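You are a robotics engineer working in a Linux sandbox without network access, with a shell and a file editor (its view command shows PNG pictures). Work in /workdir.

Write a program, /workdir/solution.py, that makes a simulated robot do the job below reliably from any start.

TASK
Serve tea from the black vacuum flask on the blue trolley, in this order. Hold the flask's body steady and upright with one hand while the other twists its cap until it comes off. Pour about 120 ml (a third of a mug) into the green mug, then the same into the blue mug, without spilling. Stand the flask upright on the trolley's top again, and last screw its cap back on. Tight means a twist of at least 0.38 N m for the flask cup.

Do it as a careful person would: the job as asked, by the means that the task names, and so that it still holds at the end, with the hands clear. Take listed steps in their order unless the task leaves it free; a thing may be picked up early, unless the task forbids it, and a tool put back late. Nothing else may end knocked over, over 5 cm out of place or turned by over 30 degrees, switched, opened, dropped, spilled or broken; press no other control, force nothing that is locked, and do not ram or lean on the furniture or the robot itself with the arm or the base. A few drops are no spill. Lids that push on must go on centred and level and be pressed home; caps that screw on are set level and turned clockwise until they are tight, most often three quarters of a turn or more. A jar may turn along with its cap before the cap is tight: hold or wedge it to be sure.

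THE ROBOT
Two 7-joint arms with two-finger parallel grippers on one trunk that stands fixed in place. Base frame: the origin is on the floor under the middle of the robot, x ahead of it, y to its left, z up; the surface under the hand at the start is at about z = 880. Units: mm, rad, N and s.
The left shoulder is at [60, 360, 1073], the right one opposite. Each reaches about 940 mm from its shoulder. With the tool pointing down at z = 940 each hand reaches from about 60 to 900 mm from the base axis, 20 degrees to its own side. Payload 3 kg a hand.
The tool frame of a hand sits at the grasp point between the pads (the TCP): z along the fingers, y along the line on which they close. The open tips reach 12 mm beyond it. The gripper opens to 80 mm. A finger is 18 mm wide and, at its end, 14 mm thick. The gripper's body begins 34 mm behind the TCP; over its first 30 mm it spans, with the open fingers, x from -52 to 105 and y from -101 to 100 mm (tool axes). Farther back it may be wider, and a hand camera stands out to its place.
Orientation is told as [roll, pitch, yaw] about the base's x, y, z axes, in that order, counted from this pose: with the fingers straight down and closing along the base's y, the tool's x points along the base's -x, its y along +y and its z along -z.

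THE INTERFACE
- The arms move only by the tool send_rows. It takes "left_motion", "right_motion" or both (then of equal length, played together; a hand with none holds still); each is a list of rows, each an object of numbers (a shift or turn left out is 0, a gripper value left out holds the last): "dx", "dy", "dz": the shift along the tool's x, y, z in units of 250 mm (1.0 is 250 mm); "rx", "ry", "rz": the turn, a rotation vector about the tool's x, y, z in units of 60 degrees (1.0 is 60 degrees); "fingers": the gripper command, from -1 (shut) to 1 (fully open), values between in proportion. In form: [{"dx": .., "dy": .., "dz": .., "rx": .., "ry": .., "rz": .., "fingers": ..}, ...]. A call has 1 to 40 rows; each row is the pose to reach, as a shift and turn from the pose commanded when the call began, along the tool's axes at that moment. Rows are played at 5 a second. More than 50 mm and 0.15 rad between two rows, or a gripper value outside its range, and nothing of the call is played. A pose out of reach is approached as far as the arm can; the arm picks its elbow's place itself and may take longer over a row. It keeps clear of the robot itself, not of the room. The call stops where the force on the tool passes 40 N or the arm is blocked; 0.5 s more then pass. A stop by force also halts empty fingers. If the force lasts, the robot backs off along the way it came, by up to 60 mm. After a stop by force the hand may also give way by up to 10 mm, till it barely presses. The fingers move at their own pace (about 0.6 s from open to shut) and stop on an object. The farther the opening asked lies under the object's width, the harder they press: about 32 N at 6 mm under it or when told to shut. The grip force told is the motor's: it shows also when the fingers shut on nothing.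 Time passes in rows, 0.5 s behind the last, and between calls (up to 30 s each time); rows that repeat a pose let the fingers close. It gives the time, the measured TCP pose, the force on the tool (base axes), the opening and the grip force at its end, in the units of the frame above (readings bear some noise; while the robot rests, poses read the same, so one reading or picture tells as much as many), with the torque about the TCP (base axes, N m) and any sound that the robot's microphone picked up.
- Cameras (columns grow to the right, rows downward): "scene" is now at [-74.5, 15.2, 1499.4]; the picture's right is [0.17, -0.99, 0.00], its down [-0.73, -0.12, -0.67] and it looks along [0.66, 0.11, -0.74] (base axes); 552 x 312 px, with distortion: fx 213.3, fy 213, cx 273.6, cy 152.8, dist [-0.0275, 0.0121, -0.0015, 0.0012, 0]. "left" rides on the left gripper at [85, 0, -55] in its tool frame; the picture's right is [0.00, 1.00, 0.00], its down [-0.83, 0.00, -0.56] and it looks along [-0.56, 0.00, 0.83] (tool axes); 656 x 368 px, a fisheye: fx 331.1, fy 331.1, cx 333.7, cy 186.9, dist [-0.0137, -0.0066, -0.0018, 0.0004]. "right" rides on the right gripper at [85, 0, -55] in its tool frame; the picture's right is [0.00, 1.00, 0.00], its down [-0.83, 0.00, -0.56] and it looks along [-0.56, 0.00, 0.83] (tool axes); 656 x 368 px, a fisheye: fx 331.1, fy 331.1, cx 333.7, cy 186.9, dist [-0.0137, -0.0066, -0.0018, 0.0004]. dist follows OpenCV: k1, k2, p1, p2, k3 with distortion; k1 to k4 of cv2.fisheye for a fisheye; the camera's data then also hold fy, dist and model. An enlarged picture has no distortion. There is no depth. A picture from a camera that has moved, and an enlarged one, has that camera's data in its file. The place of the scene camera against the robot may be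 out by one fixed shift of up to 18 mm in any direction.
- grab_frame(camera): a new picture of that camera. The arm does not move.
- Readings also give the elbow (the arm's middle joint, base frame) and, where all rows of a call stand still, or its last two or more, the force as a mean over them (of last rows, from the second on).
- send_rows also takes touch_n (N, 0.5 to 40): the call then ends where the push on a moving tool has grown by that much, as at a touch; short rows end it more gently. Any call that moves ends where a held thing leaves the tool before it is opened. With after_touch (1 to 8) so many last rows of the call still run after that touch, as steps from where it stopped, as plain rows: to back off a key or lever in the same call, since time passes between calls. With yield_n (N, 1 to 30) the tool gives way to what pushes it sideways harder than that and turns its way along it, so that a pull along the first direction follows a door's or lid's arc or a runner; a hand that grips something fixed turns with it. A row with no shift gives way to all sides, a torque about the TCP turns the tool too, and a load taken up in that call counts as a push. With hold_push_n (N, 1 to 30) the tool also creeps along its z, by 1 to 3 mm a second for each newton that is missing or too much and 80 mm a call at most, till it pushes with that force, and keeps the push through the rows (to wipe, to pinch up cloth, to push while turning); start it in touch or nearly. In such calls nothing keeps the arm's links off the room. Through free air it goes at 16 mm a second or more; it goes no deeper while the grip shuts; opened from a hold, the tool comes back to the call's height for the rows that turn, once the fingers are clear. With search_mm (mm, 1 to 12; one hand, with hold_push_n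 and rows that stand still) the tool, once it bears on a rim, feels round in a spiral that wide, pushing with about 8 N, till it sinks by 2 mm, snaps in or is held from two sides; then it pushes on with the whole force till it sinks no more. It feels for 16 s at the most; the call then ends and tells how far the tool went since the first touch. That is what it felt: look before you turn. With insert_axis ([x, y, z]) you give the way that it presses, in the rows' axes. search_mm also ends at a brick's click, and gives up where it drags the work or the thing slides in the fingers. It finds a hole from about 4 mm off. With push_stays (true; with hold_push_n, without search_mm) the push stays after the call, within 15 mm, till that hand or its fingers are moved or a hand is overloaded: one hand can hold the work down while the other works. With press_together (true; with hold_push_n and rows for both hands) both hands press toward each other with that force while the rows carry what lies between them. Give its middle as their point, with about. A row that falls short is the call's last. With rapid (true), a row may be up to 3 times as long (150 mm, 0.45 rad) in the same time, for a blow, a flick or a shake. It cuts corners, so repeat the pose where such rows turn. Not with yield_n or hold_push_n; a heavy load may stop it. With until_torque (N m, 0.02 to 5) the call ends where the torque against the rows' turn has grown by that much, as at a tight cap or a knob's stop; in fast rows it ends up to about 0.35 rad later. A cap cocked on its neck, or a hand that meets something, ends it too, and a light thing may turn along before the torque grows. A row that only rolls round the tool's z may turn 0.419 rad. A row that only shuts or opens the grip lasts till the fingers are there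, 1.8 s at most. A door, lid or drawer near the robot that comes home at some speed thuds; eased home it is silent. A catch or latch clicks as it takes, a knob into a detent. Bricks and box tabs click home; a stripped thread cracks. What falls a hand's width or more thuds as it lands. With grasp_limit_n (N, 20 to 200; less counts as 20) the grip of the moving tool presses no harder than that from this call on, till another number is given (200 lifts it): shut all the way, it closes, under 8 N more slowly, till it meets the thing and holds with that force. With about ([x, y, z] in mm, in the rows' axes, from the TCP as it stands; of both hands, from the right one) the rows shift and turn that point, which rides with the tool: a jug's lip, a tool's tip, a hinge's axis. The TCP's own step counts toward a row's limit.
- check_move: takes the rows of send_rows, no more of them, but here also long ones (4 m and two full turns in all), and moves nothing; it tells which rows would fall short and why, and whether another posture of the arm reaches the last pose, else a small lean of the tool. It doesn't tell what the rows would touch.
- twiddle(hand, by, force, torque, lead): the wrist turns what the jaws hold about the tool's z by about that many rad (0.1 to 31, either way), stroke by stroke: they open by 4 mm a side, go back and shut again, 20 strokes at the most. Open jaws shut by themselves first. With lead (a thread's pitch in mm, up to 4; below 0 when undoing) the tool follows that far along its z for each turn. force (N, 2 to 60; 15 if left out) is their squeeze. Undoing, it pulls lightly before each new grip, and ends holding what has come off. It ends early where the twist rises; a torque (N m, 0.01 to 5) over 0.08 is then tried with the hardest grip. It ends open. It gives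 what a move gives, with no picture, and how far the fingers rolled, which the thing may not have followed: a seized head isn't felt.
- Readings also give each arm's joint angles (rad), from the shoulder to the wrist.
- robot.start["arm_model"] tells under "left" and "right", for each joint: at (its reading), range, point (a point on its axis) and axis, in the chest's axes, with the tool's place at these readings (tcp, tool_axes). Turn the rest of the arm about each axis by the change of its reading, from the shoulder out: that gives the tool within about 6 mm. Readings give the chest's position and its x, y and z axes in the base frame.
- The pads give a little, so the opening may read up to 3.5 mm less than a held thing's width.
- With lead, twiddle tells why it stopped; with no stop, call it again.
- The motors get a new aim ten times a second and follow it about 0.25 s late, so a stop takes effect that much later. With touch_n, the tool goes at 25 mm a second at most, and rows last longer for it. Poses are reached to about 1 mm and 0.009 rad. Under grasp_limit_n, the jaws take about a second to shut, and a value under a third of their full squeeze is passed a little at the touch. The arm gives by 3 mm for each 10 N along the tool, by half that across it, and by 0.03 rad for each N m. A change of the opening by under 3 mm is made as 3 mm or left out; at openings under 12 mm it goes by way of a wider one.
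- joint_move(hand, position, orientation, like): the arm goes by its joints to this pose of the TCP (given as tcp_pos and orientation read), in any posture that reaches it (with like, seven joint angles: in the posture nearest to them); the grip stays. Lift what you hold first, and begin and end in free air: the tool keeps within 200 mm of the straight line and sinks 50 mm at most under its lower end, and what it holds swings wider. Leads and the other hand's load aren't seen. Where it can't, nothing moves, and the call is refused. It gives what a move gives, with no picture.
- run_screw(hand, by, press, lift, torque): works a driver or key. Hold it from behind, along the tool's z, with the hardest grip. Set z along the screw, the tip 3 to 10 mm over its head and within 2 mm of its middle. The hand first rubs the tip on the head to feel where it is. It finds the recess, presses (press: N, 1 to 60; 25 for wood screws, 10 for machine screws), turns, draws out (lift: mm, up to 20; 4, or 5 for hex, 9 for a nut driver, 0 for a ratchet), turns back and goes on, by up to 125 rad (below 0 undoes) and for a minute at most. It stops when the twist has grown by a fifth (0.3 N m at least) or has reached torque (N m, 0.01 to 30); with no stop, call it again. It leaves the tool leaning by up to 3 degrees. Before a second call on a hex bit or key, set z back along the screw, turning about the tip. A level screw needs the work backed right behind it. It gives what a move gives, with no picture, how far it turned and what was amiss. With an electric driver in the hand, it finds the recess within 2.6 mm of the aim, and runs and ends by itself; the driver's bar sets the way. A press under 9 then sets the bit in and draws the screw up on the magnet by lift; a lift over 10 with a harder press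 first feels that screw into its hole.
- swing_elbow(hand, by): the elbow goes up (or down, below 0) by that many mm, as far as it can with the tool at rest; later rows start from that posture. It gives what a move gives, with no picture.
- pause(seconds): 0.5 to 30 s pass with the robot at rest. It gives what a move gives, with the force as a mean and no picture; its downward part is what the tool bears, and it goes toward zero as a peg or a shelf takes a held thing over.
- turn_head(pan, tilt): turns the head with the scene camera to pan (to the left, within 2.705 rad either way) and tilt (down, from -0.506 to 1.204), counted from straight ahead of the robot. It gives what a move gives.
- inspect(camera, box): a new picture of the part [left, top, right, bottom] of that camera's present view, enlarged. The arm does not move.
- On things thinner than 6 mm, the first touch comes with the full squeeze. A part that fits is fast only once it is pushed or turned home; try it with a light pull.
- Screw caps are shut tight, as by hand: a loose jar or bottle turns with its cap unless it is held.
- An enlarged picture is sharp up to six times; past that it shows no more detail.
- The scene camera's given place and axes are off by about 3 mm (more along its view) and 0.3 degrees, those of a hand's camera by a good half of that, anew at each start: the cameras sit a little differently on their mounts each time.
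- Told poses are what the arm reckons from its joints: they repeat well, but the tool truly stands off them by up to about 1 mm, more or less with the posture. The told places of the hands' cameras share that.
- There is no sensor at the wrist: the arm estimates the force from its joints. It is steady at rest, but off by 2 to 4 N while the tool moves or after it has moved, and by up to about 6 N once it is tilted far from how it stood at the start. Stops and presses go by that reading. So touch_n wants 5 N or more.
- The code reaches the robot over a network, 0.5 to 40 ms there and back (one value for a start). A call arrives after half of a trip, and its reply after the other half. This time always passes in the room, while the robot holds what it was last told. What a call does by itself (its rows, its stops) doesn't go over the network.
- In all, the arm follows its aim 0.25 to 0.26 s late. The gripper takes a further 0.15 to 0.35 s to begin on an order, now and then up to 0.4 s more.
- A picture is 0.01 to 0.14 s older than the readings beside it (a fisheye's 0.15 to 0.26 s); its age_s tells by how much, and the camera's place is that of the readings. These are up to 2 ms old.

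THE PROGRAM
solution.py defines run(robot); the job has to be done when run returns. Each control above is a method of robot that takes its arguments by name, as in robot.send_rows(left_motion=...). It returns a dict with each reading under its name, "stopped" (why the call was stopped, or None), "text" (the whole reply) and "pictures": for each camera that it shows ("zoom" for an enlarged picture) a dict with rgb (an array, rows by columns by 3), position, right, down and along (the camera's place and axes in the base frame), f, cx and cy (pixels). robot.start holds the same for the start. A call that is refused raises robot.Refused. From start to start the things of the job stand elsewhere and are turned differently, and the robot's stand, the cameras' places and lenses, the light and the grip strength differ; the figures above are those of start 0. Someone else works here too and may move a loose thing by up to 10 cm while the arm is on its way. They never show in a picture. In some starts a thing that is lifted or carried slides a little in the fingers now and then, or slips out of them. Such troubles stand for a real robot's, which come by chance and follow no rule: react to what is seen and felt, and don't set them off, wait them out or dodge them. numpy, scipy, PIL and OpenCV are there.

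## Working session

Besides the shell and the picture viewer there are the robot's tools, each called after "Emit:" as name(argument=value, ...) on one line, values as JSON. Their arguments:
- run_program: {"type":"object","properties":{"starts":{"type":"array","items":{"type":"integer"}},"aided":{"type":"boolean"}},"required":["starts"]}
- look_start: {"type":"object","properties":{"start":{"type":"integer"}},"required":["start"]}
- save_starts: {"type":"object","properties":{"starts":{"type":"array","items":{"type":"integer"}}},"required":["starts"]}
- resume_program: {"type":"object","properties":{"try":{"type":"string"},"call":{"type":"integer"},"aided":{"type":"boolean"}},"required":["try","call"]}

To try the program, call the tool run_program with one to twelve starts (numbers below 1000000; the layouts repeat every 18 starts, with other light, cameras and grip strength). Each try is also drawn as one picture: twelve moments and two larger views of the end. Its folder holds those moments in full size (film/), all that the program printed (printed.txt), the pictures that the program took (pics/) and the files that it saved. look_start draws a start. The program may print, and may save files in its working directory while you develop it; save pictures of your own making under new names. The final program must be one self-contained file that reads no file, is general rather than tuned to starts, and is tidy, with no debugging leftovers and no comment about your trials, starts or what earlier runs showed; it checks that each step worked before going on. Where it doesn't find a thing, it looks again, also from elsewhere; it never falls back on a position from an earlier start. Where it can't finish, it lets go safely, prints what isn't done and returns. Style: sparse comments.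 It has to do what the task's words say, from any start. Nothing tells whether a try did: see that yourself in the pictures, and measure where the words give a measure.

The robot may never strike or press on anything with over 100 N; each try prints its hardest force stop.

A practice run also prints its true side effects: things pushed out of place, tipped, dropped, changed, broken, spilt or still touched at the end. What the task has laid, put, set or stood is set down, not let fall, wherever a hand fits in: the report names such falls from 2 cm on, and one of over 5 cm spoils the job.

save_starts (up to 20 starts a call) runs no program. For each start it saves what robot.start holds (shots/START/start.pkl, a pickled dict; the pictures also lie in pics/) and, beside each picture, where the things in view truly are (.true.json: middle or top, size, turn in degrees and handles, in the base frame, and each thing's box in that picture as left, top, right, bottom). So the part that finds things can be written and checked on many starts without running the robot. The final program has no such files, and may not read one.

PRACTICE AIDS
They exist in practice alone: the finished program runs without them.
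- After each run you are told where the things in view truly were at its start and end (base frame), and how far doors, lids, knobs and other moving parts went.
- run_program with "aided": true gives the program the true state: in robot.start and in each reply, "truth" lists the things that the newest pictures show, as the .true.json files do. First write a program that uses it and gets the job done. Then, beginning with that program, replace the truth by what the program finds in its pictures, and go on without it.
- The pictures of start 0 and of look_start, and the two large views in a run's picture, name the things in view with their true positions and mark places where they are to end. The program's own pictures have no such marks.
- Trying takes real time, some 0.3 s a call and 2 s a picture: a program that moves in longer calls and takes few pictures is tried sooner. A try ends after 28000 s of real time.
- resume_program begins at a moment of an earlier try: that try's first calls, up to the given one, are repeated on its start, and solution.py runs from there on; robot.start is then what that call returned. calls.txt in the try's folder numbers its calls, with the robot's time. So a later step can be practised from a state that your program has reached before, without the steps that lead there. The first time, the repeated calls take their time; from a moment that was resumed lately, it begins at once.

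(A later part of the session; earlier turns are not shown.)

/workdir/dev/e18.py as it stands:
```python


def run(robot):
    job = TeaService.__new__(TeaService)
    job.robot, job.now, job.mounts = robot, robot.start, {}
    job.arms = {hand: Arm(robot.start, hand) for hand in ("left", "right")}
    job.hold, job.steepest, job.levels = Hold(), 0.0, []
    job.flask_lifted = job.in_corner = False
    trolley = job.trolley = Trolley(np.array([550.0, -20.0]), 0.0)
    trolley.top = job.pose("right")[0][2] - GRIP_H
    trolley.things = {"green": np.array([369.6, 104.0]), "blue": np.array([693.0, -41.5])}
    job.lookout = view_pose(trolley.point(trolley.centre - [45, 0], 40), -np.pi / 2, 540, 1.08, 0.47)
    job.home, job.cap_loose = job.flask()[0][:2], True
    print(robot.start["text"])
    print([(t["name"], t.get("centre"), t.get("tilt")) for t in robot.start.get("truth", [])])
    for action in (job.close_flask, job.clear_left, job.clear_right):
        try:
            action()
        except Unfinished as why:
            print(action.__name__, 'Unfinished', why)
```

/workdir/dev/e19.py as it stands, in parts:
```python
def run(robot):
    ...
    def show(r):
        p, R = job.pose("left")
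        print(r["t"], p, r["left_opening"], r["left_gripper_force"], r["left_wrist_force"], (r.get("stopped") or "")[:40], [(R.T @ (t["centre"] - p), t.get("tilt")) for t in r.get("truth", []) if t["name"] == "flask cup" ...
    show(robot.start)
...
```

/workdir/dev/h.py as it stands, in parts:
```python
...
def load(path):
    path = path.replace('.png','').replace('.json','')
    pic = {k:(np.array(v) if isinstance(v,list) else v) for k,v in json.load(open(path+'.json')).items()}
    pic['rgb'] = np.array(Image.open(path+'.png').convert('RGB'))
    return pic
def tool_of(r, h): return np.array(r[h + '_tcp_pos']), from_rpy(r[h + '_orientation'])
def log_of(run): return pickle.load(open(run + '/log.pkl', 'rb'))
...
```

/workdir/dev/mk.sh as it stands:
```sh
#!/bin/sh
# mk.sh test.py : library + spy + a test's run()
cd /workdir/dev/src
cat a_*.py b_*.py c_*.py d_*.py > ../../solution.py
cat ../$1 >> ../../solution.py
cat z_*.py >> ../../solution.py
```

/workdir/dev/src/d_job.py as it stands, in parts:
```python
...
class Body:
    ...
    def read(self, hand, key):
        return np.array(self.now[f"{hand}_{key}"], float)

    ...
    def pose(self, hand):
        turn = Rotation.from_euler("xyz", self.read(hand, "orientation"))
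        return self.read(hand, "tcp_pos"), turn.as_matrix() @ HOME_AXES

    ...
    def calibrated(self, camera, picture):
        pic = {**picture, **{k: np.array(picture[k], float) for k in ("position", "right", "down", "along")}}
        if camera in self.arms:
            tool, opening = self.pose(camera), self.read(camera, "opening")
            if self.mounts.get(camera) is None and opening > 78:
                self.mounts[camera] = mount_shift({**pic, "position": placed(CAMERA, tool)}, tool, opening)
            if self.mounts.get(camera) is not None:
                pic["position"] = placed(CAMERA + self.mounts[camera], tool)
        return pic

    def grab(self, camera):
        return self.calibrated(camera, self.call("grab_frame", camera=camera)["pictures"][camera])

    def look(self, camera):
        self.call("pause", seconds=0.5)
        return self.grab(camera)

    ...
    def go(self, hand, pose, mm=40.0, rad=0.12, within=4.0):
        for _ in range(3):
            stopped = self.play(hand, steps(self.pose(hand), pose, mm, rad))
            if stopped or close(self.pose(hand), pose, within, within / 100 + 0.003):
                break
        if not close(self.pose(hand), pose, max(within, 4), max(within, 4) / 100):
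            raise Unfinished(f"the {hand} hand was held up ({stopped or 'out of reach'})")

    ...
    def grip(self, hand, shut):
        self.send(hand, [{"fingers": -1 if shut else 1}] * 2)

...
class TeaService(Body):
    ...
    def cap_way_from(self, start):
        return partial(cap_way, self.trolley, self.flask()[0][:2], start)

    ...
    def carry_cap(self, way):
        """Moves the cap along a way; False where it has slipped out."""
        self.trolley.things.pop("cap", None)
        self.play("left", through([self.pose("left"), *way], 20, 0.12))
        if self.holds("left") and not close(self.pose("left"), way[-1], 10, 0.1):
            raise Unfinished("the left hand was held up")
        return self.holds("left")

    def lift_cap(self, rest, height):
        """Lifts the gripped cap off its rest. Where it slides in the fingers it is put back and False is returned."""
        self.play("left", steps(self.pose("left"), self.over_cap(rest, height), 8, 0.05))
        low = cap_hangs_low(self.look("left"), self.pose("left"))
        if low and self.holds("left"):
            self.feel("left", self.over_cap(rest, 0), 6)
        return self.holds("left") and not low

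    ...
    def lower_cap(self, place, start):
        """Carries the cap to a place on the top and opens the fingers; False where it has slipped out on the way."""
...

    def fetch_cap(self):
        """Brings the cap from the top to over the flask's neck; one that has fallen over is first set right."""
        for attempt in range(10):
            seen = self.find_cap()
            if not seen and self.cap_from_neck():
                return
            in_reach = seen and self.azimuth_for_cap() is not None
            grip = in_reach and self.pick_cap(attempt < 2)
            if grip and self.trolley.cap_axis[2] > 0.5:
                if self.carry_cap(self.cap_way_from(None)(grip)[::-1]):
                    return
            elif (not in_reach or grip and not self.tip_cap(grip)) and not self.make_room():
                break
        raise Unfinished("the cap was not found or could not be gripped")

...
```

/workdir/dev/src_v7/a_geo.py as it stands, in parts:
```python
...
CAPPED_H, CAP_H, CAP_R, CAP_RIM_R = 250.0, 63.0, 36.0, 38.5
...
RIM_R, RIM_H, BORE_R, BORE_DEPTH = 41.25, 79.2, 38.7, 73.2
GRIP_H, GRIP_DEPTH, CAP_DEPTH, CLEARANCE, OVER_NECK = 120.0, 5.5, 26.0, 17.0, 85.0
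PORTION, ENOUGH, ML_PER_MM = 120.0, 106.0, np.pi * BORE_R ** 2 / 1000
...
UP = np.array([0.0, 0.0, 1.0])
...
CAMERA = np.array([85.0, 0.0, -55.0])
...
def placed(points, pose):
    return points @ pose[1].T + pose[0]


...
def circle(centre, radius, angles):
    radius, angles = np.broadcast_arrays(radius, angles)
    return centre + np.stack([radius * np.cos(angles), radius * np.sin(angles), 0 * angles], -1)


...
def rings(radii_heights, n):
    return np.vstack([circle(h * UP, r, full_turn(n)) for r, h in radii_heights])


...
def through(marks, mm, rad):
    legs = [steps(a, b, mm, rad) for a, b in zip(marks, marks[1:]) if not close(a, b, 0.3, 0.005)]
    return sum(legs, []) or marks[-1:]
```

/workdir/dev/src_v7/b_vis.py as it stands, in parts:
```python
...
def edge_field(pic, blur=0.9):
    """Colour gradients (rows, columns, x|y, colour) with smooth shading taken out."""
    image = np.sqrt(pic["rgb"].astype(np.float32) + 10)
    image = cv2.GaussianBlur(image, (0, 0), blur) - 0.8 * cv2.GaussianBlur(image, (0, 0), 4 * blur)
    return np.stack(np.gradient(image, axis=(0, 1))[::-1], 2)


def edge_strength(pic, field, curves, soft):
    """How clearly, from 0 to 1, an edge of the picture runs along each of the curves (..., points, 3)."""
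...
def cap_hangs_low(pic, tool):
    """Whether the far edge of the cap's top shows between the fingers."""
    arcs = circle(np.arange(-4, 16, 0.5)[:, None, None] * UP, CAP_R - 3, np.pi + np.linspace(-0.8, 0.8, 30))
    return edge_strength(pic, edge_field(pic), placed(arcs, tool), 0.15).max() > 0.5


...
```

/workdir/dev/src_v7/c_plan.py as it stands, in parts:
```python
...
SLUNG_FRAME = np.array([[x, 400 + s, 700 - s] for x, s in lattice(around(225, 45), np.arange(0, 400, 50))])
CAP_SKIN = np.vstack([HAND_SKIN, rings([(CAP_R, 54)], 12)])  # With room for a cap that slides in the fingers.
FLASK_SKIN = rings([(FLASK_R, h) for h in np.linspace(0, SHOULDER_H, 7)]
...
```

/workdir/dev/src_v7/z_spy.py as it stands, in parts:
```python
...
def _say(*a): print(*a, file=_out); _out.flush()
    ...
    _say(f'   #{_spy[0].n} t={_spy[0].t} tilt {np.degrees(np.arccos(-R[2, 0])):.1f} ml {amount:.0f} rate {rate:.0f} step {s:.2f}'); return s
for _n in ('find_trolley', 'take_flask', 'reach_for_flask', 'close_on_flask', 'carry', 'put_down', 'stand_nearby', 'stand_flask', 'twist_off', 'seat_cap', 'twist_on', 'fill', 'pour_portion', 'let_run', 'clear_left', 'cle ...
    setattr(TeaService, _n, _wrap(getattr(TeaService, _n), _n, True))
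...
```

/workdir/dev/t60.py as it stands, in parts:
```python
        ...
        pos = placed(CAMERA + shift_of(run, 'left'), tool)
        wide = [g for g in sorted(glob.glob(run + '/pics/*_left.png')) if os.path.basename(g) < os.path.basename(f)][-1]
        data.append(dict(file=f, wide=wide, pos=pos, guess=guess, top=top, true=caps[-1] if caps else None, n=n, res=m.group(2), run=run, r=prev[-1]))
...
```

```bash
cd /workdir; python3 - <<'EOF'
def edit(p, pairs):
    s = open(p).read()
    for old, new in pairs:
        assert s.count(old) == 1, old
        s = s.replace(old, new)
    open(p, 'w').write(s)
edit('dev/src/a_geo.py', [('17.0, 85.0', '17.0, 92.0')])
edit('dev/src/c_plan.py', [('rings([(CAP_R, 54)], 12)', 'rings([(CAP_R, 61)], 12)')])
edit('dev/src/d_job.py', [
('''    def lift_cap(self, rest, height):
''', '''    def cap_has_slid(self, by_sight=True):
        """Whether the fingers have closed in on the cap's rounded crown, or it is seen to hang low."""
        return self.read("left", "opening") < 68.5 or by_sight and cap_hangs_low(self.grab("left"), self.pose("left"))

    def lift_cap(self, rest, height):
'''),
('''        low = cap_hangs_low(self.look("left"), self.pose("left"))
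''', '''        low = self.cap_has_slid()
'''),
('''    def fetch_cap(self):
''', '''    def bring_cap(self, grip, by_sight):
        """Carries the cap to over the neck in stretches; where it slides, it is put back and False is returned."""
        way = through([grip, *self.cap_way_from(None)(grip)[::-1]], 19, 0.12)
        for k in range(0, len(way), 6):
            if not self.carry_cap(way[k:k + 6]):
                return False
            if self.cap_has_slid(by_sight):
                p, R = self.pose("left")
                self.lower_cap(grip, (np.r_[p[:2], grip[0][2]], R))
                return False
        return True

    def fetch_cap(self):
'''),
('''                if self.carry_cap(self.cap_way_from(None)(grip)[::-1]):
''', '''                if self.bring_cap(grip, attempt < 5):
'''),
])
edit('dev/src/z_spy.py', [("'cap_from_neck', 'lift_cap',", "'cap_from_neck', 'lift_cap', 'bring_cap',")])
EOF
cd dev; cat > t90.py <<'EOF'
from h import *
run = '/workdir/runs/041_start130'; L = log_of(run)
for f in sorted(glob.glob(run + '/pics/*_left.png')):
    pic = load(f)
    def e(r): return np.linalg.norm((pic['position'] - tool_of(r, 'left')[0]) @ tool_of(r, 'left')[1] - CAMERA)
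    r = min(L, key=e); tool = tool_of(r, 'left'); pic['position'] = placed(CAMERA + [1.3, 1.1, -0.6], tool)
    arcs = circle(np.arange(-4, 16, 0.5)[:, None, None] * UP, CAP_R - 3, np.pi + np.linspace(-0.8, 0.8, 30))
    print(f[-12:], r['left_opening'], edge_strength(pic, edge_field(pic), placed(arcs, tool), 0.15).max())
EOF
python3 t90.py; cd ..; python3 dev/sheet.py /tmp/p041.png 3 600 $(ls runs/041_start130/pics/*_left.png | head -9 | sed -n '1p;3p;5p;7p;8p') runs/039_start130/pics/059_left.png
```

```text
441_left.png 65.6 0.8656016008362734
443_left.png 65.6 0.8519710114721626
445_left.png 65.6 0.5887888540667617
447_left.png 65.6 0.7150256975027446
449_left.png 65.6 0.48274626710457336
452_left.png 65.6 0.468815780655393
454_left.png 65.6 0.3863909238213843
456_left.png 65.6 0.37329365258285174
```

View /tmp/p041.png

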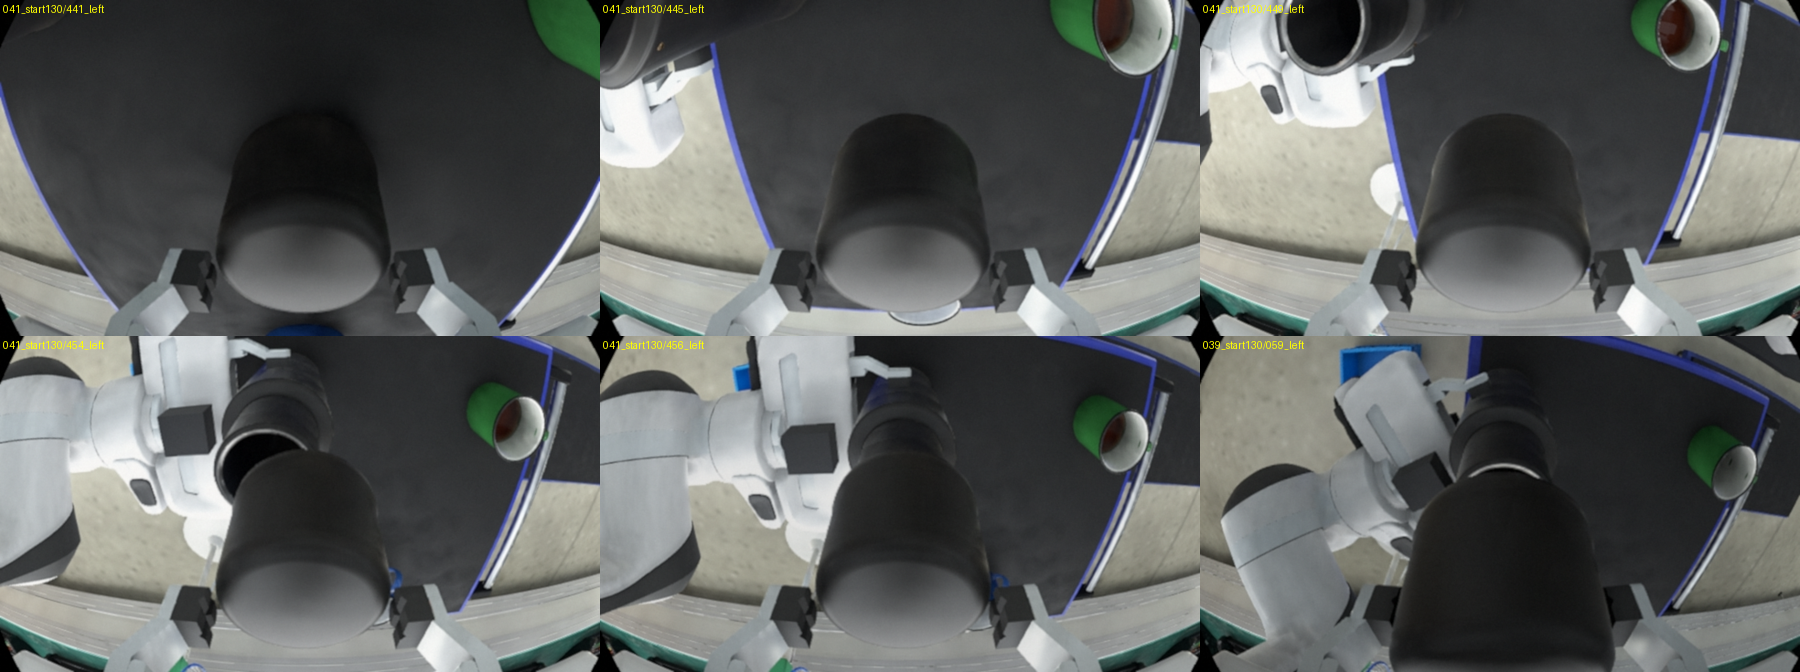

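```bash
cd /workdir; sed -e 's/^    print(robot.start\["text"\])/    print(job.bring_cap(job.pose("left"), True))/' dev/e18.py > dev/e21.py; dev/mk.sh e21.py; cat > dev/e20.py <<'EOF'


def run(robot):
    """Imitates slides on the way back: a grip that is too high, and a slide reported at the k-th check."""
    mode = int(round(sum(robot.start["left_tcp_pos"]) * 10)) % 4
    slide, off, kth = [(22, 4, 2), (31, -4, 3), (26, 6, 4), (33, 0, 5)][mode]
    print('slide', slide, 'off', off, 'check', kth)
    job = TeaService(robot)
    real, check, n = job.bring_cap, job.cap_has_slid, [0, 0]
    def cap_has_slid(*a):
        r = check(*a)
        if a: n[1] += 1
        _say('      check', n, r, job.read("left", "opening"))
        return r or bool(a) and n[0] == 2 and n[1] == kth
    def bring_cap(grip, by_sight):
        n[0] += 1; n[1] = 0
        if n[0] == 1:
            job.grip("left", False)
            job.go("left", (grip[0] + slide * UP + off * grip[1][:, 0], grip[1]), mm=8, within=1.0)
            job.grip("left", True)
        return real(grip, by_sight)
    job.bring_cap, job.cap_has_slid = bring_cap, cap_has_slid
    for action in (job.open_flask, job.close_flask, job.clear_left, job.clear_right):
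        try:
            action()
        except Unfinished as why:
            print(action.__name__, 'Unfinished', why)
EOF
```

```text
(no output)
```

Emit:
resume_program(try="039_start130", call=404, aided=true)

```text
start 130: the program ran to its end; ended at 347 s after 42 calls; force stops 0; side effects: none; picture: runs/042_start130/film.png
truly, at the start (base frame, mm): vacuum flask middle [350.0, -212.0, 1002.0], turned 28.0 degrees; enamel mug middle [371.0, 120.0, 923.0], turned 85.0 degrees; enamel mug middle [679.0, -34.0, 923.0], turned 152.0 degrees; hoist trolley top top [550.0, -20.0, 883.0], turned 90.0 degrees; flask cup middle [350.0, -212.0, 1102.0], turned 28.0 degrees
truly, at the end (base frame, mm): vacuum flask middle [354.0, -171.0, 1002.0], turned -10.0 degrees; enamel mug middle [371.0, 120.0, 923.0], turned 85.0 degrees; enamel mug middle [679.0, -34.0, 923.0], turned 152.0 degrees; hoist trolley top top [550.0, -20.0, 883.0], turned 90.0 degrees; flask cup middle [354.0, -171.0, 1102.0], turned 80.0 degrees
True
[('vacuum flask', [353.0, -172.0, 1002.0], 0), ('enamel mug', [371.0, 120.0, 923.0], 0), ('enamel mug', [679.0, -34.0, 923.0], 0), ('hoist trolley top', None, None), ('flask cup', [500.0, -24.0, 914.0], 0)]
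Cap: turned 358 degrees, up to 0.68 N m
```

```bash
cd /workdir; head -30 runs/042_start130/dev.txt | cut -c1-200; dev/mk.sh e20.py
```

```text
      #0 t=280.1 HELD vacuum flask [ 3.7 -0.5  5.7] tilt 0 at [ 353. -172. 1002.] open 72.3 force 29.0
      #0 t=280.1 AT enamel mug0 None -> [371. 120. 923.] yaw 85.0 tilt 0; L [500.3, -24.1, 922.4] R [352.5, -177.7, 1005.7]
      #0 t=280.1 AT enamel mug1 None -> [679. -34. 923.] yaw 152.0 tilt 0; L [500.3, -24.1, 922.4] R [352.5, -177.7, 1005.7]
      #0 t=280.1 HELD flask cup [0.27 0.1  8.4 ] tilt 0 at [500. -24. 914.] open 72.1 force 28.8
#0 t=280.1 > bring_cap
   #2 t=281.8 cap_hangs_low = False
   #4 t=283.6 cap_hangs_low = False
   #6 t=285.3 cap_hangs_low = False
   #8 t=287.1 cap_hangs_low = False
   #10 t=288.8 cap_hangs_low = False
   #12 t=289.5 cap_hangs_low = False
   #12 t=289.5 bring_cap = True
#12 t=289.5 > seat_cap
      #16 send_rows t=297.2 STOP stopped in row 25 (left hand): the force on the tool changed by as much as was asked; the commanded pose now lies on the
#16 t=297.2 > grip_on_neck
      #19 t=300.6 HELD flask cup [0.28 0.27 7.3 ] tilt 0 at [ 352. -172. 1106.] open 72.2 force 29.1
   #19 t=300.6 grip_on_neck = True
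   #19 t=300.6 seat_cap = True
#19 t=300.6 > twist_on
#22 t=317.1 > grip_on_neck
      #24 t=319.6 HELD flask cup [1.12 0.11 8.  ] tilt 0 at [ 352. -172. 1103.] open 72.2 force 29.0
   #24 t=319.6 grip_on_neck = True
      #25 send_rows t=326.5 STOP stopped in row 20 (left hand): the torque grew by the amount asked; the commanded pose is now the measured one
   #33 t=333.7 twist_on = True
#33 t=333.7 > clear_left
#37 t=339.5 > clear_right
   #41 t=344.5 mount_shift = [ 0.2 -0.8 -3.8]
   #42 t=346.7 flask_ahead = [ 354.42 -168.86  885.6 ]
```

Emit:
run_program(starts=[130,0,1,3,5,6,7,8,11,12,15,17], aided=true)

```text
start 130: the program ran to its end; ended at 234 s after 159 calls; force stops 0; side effects: none; picture: runs/043_start130/film.png
truly, at the start (base frame, mm): vacuum flask middle [350.0, -212.0, 1002.0], turned 28.0 degrees; enamel mug middle [371.0, 120.0, 923.0], turned 85.0 degrees; enamel mug middle [679.0, -34.0, 923.0], turned 152.0 degrees; hoist trolley top top [550.0, -20.0, 883.0], turned 90.0 degrees; flask cup middle [350.0, -212.0, 1102.0], turned 28.0 degrees
truly, at the end (base frame, mm): vacuum flask middle [350.0, -212.0, 1002.0], turned 28.0 degrees; enamel mug middle [371.0, 120.0, 923.0], turned 85.0 degrees; enamel mug middle [679.0, -34.0, 923.0], turned 152.0 degrees; hoist trolley top top [550.0, -20.0, 883.0], turned 90.0 degrees; flask cup middle [350.0, -212.0, 1102.0], turned 141.0 degrees
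slide 31 off -4 check 3
Cap: turned 350 degrees, up to 0.59 N m

start 0: the program ran to its end; ended at 280 s after 182 calls; force stops 0; side effects: none; picture: runs/043_start0/film.png
truly, at the start (base frame, mm): vacuum flask middle [475.0, -66.0, 1002.0], turned -3.0 degrees; enamel mug middle [492.0, 143.0, 923.0], turned -106.0 degrees; enamel mug middle [735.0, 83.0, 923.0], turned 1.0 degrees; hoist trolley top top [650.0, -20.0, 883.0], turned 90.0 degrees; flask cup middle [475.0, -66.0, 1102.0], turned -3.0 degrees
truly, at the end (base frame, mm): vacuum flask middle [439.0, -169.0, 1002.0], turned -3.0 degrees; enamel mug middle [492.0, 143.0, 923.0], turned -106.0 degrees; enamel mug middle [735.0, 83.0, 923.0], turned 1.0 degrees; hoist trolley top top [650.0, -20.0, 883.0], turned 90.0 degrees; flask cup middle [439.0, -169.0, 1102.0], turned 116.0 degrees
slide 26 off 6 check 4
Cap: turned 339 degrees, up to 0.58 N m

start 1: the program ran to its end; ended at 249 s after 177 calls; force stops 0; side effects: none; picture: runs/043_start1/film.png
truly, at the start (base frame, mm): vacuum flask middle [463.0, -77.0, 1002.0], turned 34.0 degrees; enamel mug middle [386.0, 125.0, 923.0], turned -122.0 degrees; enamel mug middle [610.0, 123.0, 923.0], turned -64.0 degrees; hoist trolley top top [600.0, -20.0, 883.0], turned 90.0 degrees; flask cup middle [463.0, -77.0, 1102.0], turned 34.0 degrees
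truly, at the end (base frame, mm): vacuum flask middle [463.0, -77.0, 1002.0], turned 34.0 degrees; enamel mug middle [386.0, 125.0, 923.0], turned -122.0 degrees; enamel mug middle [610.0, 123.0, 923.0], turned -64.0 degrees; hoist trolley top top [600.0, -20.0, 883.0], turned 90.0 degrees; flask cup middle [463.0, -77.0, 1102.0], turned 152.0 degrees
slide 31 off -4 check 3
Cap: turned 352 degrees, up to 0.65 N m

start 3: the program ran to its end; ended at 255 s after 168 calls; force stops 0; side effects: none; picture: runs/043_start3/film.png
truly, at the start (base frame, mm): vacuum flask middle [480.0, -142.0, 1002.0], turned -141.0 degrees; enamel mug middle [394.0, 139.0, 923.0], turned -175.0 degrees; enamel mug middle [773.0, 71.0, 923.0], turned -28.0 degrees; hoist trolley top top [650.0, 30.0, 883.0], turned 90.0 degrees; flask cup middle [480.0, -142.0, 1102.0], turned -141.0 degrees
truly, at the end (base frame, mm): vacuum flask middle [480.0, -142.0, 1002.0], turned -142.0 degrees; enamel mug middle [394.0, 139.0, 923.0], turned -175.0 degrees; enamel mug middle [773.0, 71.0, 923.0], turned -28.0 degrees; hoist trolley top top [650.0, 30.0, 883.0], turned 90.0 degrees; flask cup middle [480.0, -142.0, 1102.0], turned -28.0 degrees
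slide 26 off 6 check 4
Cap: turned 350 degrees, up to 0.59 N m

start 5: the program ran to its end; ended at 242 s after 164 calls; force stops 0; side effects: none; picture: runs/043_start5/film.png
truly, at the start (base frame, mm): vacuum flask middle [396.0, -183.0, 1002.0], turned 63.0 degrees; enamel mug middle [510.0, 123.0, 923.0], turned 42.0 degrees; enamel mug middle [746.0, -16.0, 923.0], turned 139.0 degrees; hoist trolley top top [650.0, -20.0, 883.0], turned 90.0 degrees; flask cup middle [396.0, -183.0, 1102.0], turned 63.0 degrees
truly, at the end (base frame, mm): vacuum flask middle [396.0, -182.0, 1002.0], turned 62.0 degrees; enamel mug middle [510.0, 123.0, 923.0], turned 42.0 degrees; enamel mug middle [746.0, -16.0, 923.0], turned 139.0 degrees; hoist trolley top top [650.0, -20.0, 883.0], turned 90.0 degrees; flask cup middle [396.0, -182.0, 1102.0], turned 172.0 degrees
slide 26 off 6 check 4
Cap: turned 347 degrees, up to 0.65 N m

start 6: the program ran to its end; ended at 254 s after 176 calls; force stops 0; side effects: none; picture: runs/043_start6/film.png
truly, at the start (base frame, mm): vacuum flask middle [451.0, -213.0, 1002.0], turned -78.0 degrees; enamel mug middle [503.0, -80.0, 923.0], turned -81.0 degrees; enamel mug middle [655.0, -189.0, 923.0], turned -123.0 degrees; hoist trolley top top [600.0, -20.0, 883.0], turned 90.0 degrees; flask cup middle [451.0, -213.0, 1102.0], turned -78.0 degrees
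truly, at the end (base frame, mm): vacuum flask middle [451.0, -214.0, 1002.0], turned -79.0 degrees; enamel mug middle [503.0, -80.0, 923.0], turned -81.0 degrees; enamel mug middle [655.0, -189.0, 923.0], turned -123.0 degrees; hoist trolley top top [600.0, -20.0, 883.0], turned 90.0 degrees; flask cup middle [451.0, -214.0, 1102.0], turned 19.0 degrees
slide 31 off -4 check 3
Cap: turned 344 degrees, up to 0.62 N m

start 7: the program ran to its end; ended at 289 s after 208 calls; force stops 0; side effects: none; picture: runs/043_start7/film.png
truly, at the start (base frame, mm): vacuum flask middle [623.0, -39.0, 1002.0], turned -144.0 degrees; enamel mug middle [476.0, 17.0, 923.0], turned -94.0 degrees; enamel mug middle [723.0, 133.0, 923.0], turned -40.0 degrees; hoist trolley top top [600.0, -20.0, 883.0], turned 90.0 degrees; flask cup middle [623.0, -39.0, 1102.0], turned -144.0 degrees
truly, at the end (base frame, mm): vacuum flask middle [390.0, -166.0, 1002.0], turned -143.0 degrees; enamel mug middle [476.0, 17.0, 923.0], turned -94.0 degrees; enamel mug middle [723.0, 133.0, 923.0], turned -40.0 degrees; hoist trolley top top [600.0, -20.0, 883.0], turned 90.0 degrees; flask cup middle [390.0, -166.0, 1102.0], turned -38.0 degrees
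slide 26 off 6 check 4
Cap: turned 357 degrees, up to 0.66 N m

start 8: the program ran to its end; ended at 200 s after 120 calls; force stops 0; side effects: none; picture: runs/043_start8/film.png
truly, at the start (base frame, mm): vacuum flask middle [435.0, -159.0, 1002.0], turned 123.0 degrees; enamel mug middle [520.0, -25.0, 923.0], turned -91.0 degrees; enamel mug middle [411.0, 124.0, 923.0], turned -94.0 degrees; hoist trolley top top [600.0, -20.0, 883.0], turned 90.0 degrees; flask cup middle [435.0, -159.0, 1102.0], turned 123.0 degrees
truly, at the end (base frame, mm): vacuum flask middle [434.0, -159.0, 1002.0], turned 125.0 degrees; enamel mug middle [520.0, -25.0, 923.0], turned -91.0 degrees; enamel mug middle [411.0, 124.0, 923.0], turned -94.0 degrees; hoist trolley top top [600.0, -20.0, 883.0], turned 90.0 degrees; flask cup middle [434.0, -159.0, 1102.0], turned -124.0 degrees
slide 22 off 4 check 2
Cap: turned 350 degrees, up to 0.61 N m

start 11: the program ran to its end; ended at 282 s after 193 calls; force stops 0; side effects: none; picture: runs/043_start11/film.png
truly, at the start (base frame, mm): vacuum flask middle [337.0, -176.0, 1002.0], turned -72.0 degrees; enamel mug middle [425.0, 61.0, 923.0], turned 167.0 degrees; enamel mug middle [582.0, 163.0, 923.0], turned 11.0 degrees; hoist trolley top top [600.0, 30.0, 883.0], turned 90.0 degrees; flask cup middle [337.0, -176.0, 1102.0], turned -72.0 degrees
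truly, at the end (base frame, mm): vacuum flask middle [338.0, -176.0, 1002.0], turned -73.0 degrees; enamel mug middle [425.0, 61.0, 923.0], turned 167.0 degrees; enamel mug middle [584.0, 89.0, 923.0], turned 19.0 degrees; hoist trolley top top [600.0, 30.0, 883.0], turned 90.0 degrees; flask cup middle [338.0, -176.0, 1102.0], turned -22.0 degrees
slide 33 off 0 check 5
Cap: turned 355 degrees, up to 0.59 N m

start 12: the program ran to its end; ended at 238 s after 150 calls; force stops 0; side effects: none; picture: runs/043_start12/film.png
truly, at the start (base frame, mm): vacuum flask middle [501.0, -172.0, 1002.0], turned -107.0 degrees; enamel mug middle [552.0, 89.0, 923.0], turned 79.0 degrees; enamel mug middle [876.0, 93.0, 923.0], turned -148.0 degrees; hoist trolley top top [650.0, -20.0, 883.0], turned 90.0 degrees; flask cup middle [501.0, -172.0, 1102.0], turned -107.0 degrees
truly, at the end (base frame, mm): vacuum flask middle [501.0, -172.0, 1002.0], turned -107.0 degrees; enamel mug middle [552.0, 89.0, 923.0], turned 79.0 degrees; enamel mug middle [876.0, 93.0, 923.0], turned -148.0 degrees; hoist trolley top top [650.0, -20.0, 883.0], turned 90.0 degrees; flask cup middle [501.0, -172.0, 1102.0], turned 1.0 degrees
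slide 22 off 4 check 2
Cap: turned 340 degrees, up to 0.61 N m

start 15: the program ran to its end; ended at 261 s after 173 calls; force stops 0; side effects: none; picture: runs/043_start15/film.png
truly, at the start (base frame, mm): vacuum flask middle [467.0, -102.0, 1002.0], turned -168.0 degrees; enamel mug middle [509.0, 17.0, 923.0], turned -171.0 degrees; enamel mug middle [668.0, -48.0, 923.0], turned -179.0 degrees; hoist trolley top top [650.0, -20.0, 883.0], turned 90.0 degrees; flask cup middle [467.0, -102.0, 1102.0], turned -168.0 degrees
truly, at the end (base frame, mm): vacuum flask middle [467.0, -103.0, 1002.0], turned -168.0 degrees; enamel mug middle [509.0, 17.0, 923.0], turned -171.0 degrees; enamel mug middle [668.0, -48.0, 923.0], turned -179.0 degrees; hoist trolley top top [650.0, -20.0, 883.0], turned 90.0 degrees; flask cup middle [467.0, -103.0, 1102.0], turned -47.0 degrees
slide 31 off -4 check 3
Cap: turned 351 degrees, up to 0.61 N m

start 17: the program ran to its end; ended at 292 s after 187 calls; force stops 0; side effects: none; picture: runs/043_start17/film.png
truly, at the start (base frame, mm): vacuum flask middle [481.0, -98.0, 1002.0], turned 144.0 degrees; enamel mug middle [481.0, 76.0, 923.0], turned 57.0 degrees; enamel mug middle [799.0, 168.0, 923.0], turned -82.0 degrees; hoist trolley top top [600.0, 30.0, 883.0], turned 90.0 degrees; flask cup middle [481.0, -98.0, 1102.0], turned 144.0 degrees
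truly, at the end (base frame, mm): vacuum flask middle [481.0, -98.0, 1002.0], turned 142.0 degrees; enamel mug middle [481.0, 76.0, 923.0], turned 57.0 degrees; enamel mug middle [799.0, 168.0, 923.0], turned -82.0 degrees; hoist trolley top top [600.0, 30.0, 883.0], turned 90.0 degrees; flask cup middle [481.0, -98.0, 1102.0], turned -99.0 degrees
slide 26 off 6 check 4
Cap: turned 351 degrees, up to 0.61 N m
```

```bash
cd /workdir; ls runs | tail -20; grep -n -i "moved" runs/043_start11/dev.txt | head; cat runs/043_start11/printed.txt | tail -30; cat dev/build.sh
```

```text
039_start137
039_start138
039_start139
039_start140
039_start141
040_start130
041_start130
042_start130
043_start0
043_start1
043_start11
043_start12
043_start130
043_start15
043_start17
043_start3
043_start5
043_start6
043_start7
043_start8
64:      #73 t=110.3 MOVED enamel mug1 [582. 163. 923.] -> [586.  87. 923.] yaw 16.0 tilt 0; L [697.7, 103.2, 970.0] R [340.3, -180.7, 1005.5]
slide 33 off 0 check 5
Cap: turned 355 degrees, up to 0.59 N m
#!/bin/sh
cd /workdir/dev/src
if [ "$1" = dev ]; then cat a_*.py b_*.py c_*.py d_*.py z_*.py > ../../solution.py; else cat a_*.py b_*.py c_*.py d_*.py > ../../solution.py; fi
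cd /workdir; python3 -m pyflakes solution.py 2>/dev/null; python3 -c "import ast; ast.parse(open('solution.py').read())"; wc -l solution.py; awk 'length > 120 {print FILENAME": "FNR" "length}' dev/src/[a-d]_*.py
```

```bash
cd /workdir; wc -l dev/src/*.py; cat dev/src/a_*.py
```

```text
  124 dev/src/a_geo.py
  331 dev/src/b_vis.py
  360 dev/src/c_plan.py
  810 dev/src/d_job.py
   92 dev/src/z_spy.py
 1717 total
"""Serves tea from the vacuum flask: the right hand holds and pours, the left works the cap and watches the mugs."""
from copy import copy
from functools import partial
from itertools import product

import cv2
import numpy as np
from scipy.ndimage import gaussian_filter1d, map_coordinates, maximum_filter
from scipy.optimize import least_squares
from scipy.spatial import KDTree
from scipy.spatial.transform import Rotation

# Sizes in mm; heights count from a thing's foot.
MAT_HALF, ROUGH_TOP = np.array([284.0, 224.0]), 880.0
FLASK_R, FLASK_H, SHOULDER_H, NECK_R = 37.5, 238.0, 185.0, 26.0
FLASK_EDGES = [(22, FLASK_H), (25, FLASK_H), (27, 183.5), (37, 180)]
CAPPED_H, CAP_H, CAP_R, CAP_RIM_R = 250.0, 63.0, 36.0, 38.5
MUG_R, MUG_H, HANDLE_R, HANDLE_H = 43.0, 80.0, 75.0, 74.0
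RIM_R, RIM_H, BORE_R, BORE_DEPTH = 41.25, 79.2, 38.7, 73.2
GRIP_H, GRIP_DEPTH, CAP_DEPTH, CLEARANCE, OVER_NECK = 120.0, 5.5, 26.0, 17.0, 92.0
PORTION, ENOUGH, ML_PER_MM = 120.0, 106.0, np.pi * BORE_R ** 2 / 1000
FIRST_TILT, LAST_TILT = 50.0, 104.0
COLOURS = ("green", "blue")
SLANTS = np.radians([28, -40])
POSTS = {"flask": [(64, FLASK_H)], "cap": [(48, 2 * CAP_R)],
         **dict.fromkeys(COLOURS, [(MUG_R, MUG_H), (HANDLE_R, HANDLE_H)])}

UP = np.array([0.0, 0.0, 1.0])
HOME_AXES = np.diag([-1.0, 1.0, -1.0])
CAMERA = np.array([85.0, 0.0, -55.0])
SIDE_POSTURE = np.array([0.15, 0.17, 0.08, 2.49, 1.77, 1.45, -2.67])
WRIST_CLOCKWISE, WRIST_MIDDLE, WRIST_ANTICLOCKWISE = -2.8, -1.2, 1.3
WRIST_AZIMUTHS = np.radians(np.arange(-45, 196, 15))


# Geometry. A pose is a position and a matrix whose columns are the axes.

def unit(v):
    return v / np.linalg.norm(v, axis=-1, keepdims=True)


def apart(a, b):
    return float(np.linalg.norm(a - b))


def heading(angle):
    return np.array([np.cos(angle), np.sin(angle), 0.0])


def bearing_of(v):
    return float(np.arctan2(v[1], v[0]))


def wrapped(angle):
    return (angle + np.pi) % (2 * np.pi) - np.pi


def spin(axis, angle):
    x, y, z = axis
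    k = np.array([[0, -z, y], [z, 0, -x], [-y, x, 0]])
    return np.eye(3) + np.sin(angle) * k + (1 - np.cos(angle)) * (k @ k)


def rotvec(R):
    return Rotation.from_matrix(R).as_rotvec()


def side_axes(azimuth):
    z = heading(azimuth)
    return np.c_[-UP, np.cross(z, -UP), z]


def down_axes(azimuth):
    x = heading(azimuth)
    return np.c_[x, np.cross(-UP, x), -UP]


def placed(points, pose):
    return points @ pose[1].T + pose[0]


def raised(pose, height):
    return pose[0] + height * UP, pose[1]


def upright(xy, z, azimuth):
    return np.r_[xy, z], spin(UP, azimuth)


def lattice(*values):
    return np.stack(np.meshgrid(*values, indexing="ij"), -1).reshape(-1, len(values)).astype(float)


def around(span, step):
    return np.arange(-span, span + step / 2, step)


def circle(centre, radius, angles):
    radius, angles = np.broadcast_arrays(radius, angles)
    return centre + np.stack([radius * np.cos(angles), radius * np.sin(angles), 0 * angles], -1)


def full_turn(n):
    return np.arange(n) * 2 * np.pi / n


def rings(radii_heights, n):
    return np.vstack([circle(h * UP, r, full_turn(n)) for r, h in radii_heights])


def close(a, b, mm, rad):
    return apart(a[0], b[0]) <= mm and np.linalg.norm(rotvec(b[1] @ a[1].T)) <= rad


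def steps(a, b, mm, rad):
    turn = rotvec(b[1] @ a[1].T)
    n = max(1, int(np.ceil(max(apart(a[0], b[0]) / mm, np.linalg.norm(turn) / rad))))
    return [(a[0] + s * (b[0] - a[0]), Rotation.from_rotvec(s * turn).as_matrix() @ a[1])
            for s in np.arange(1, n + 1) / n]


def through(marks, mm, rad):
    legs = [steps(a, b, mm, rad) for a, b in zip(marks, marks[1:]) if not close(a, b, 0.3, 0.005)]
    return sum(legs, []) or marks[-1:]
```

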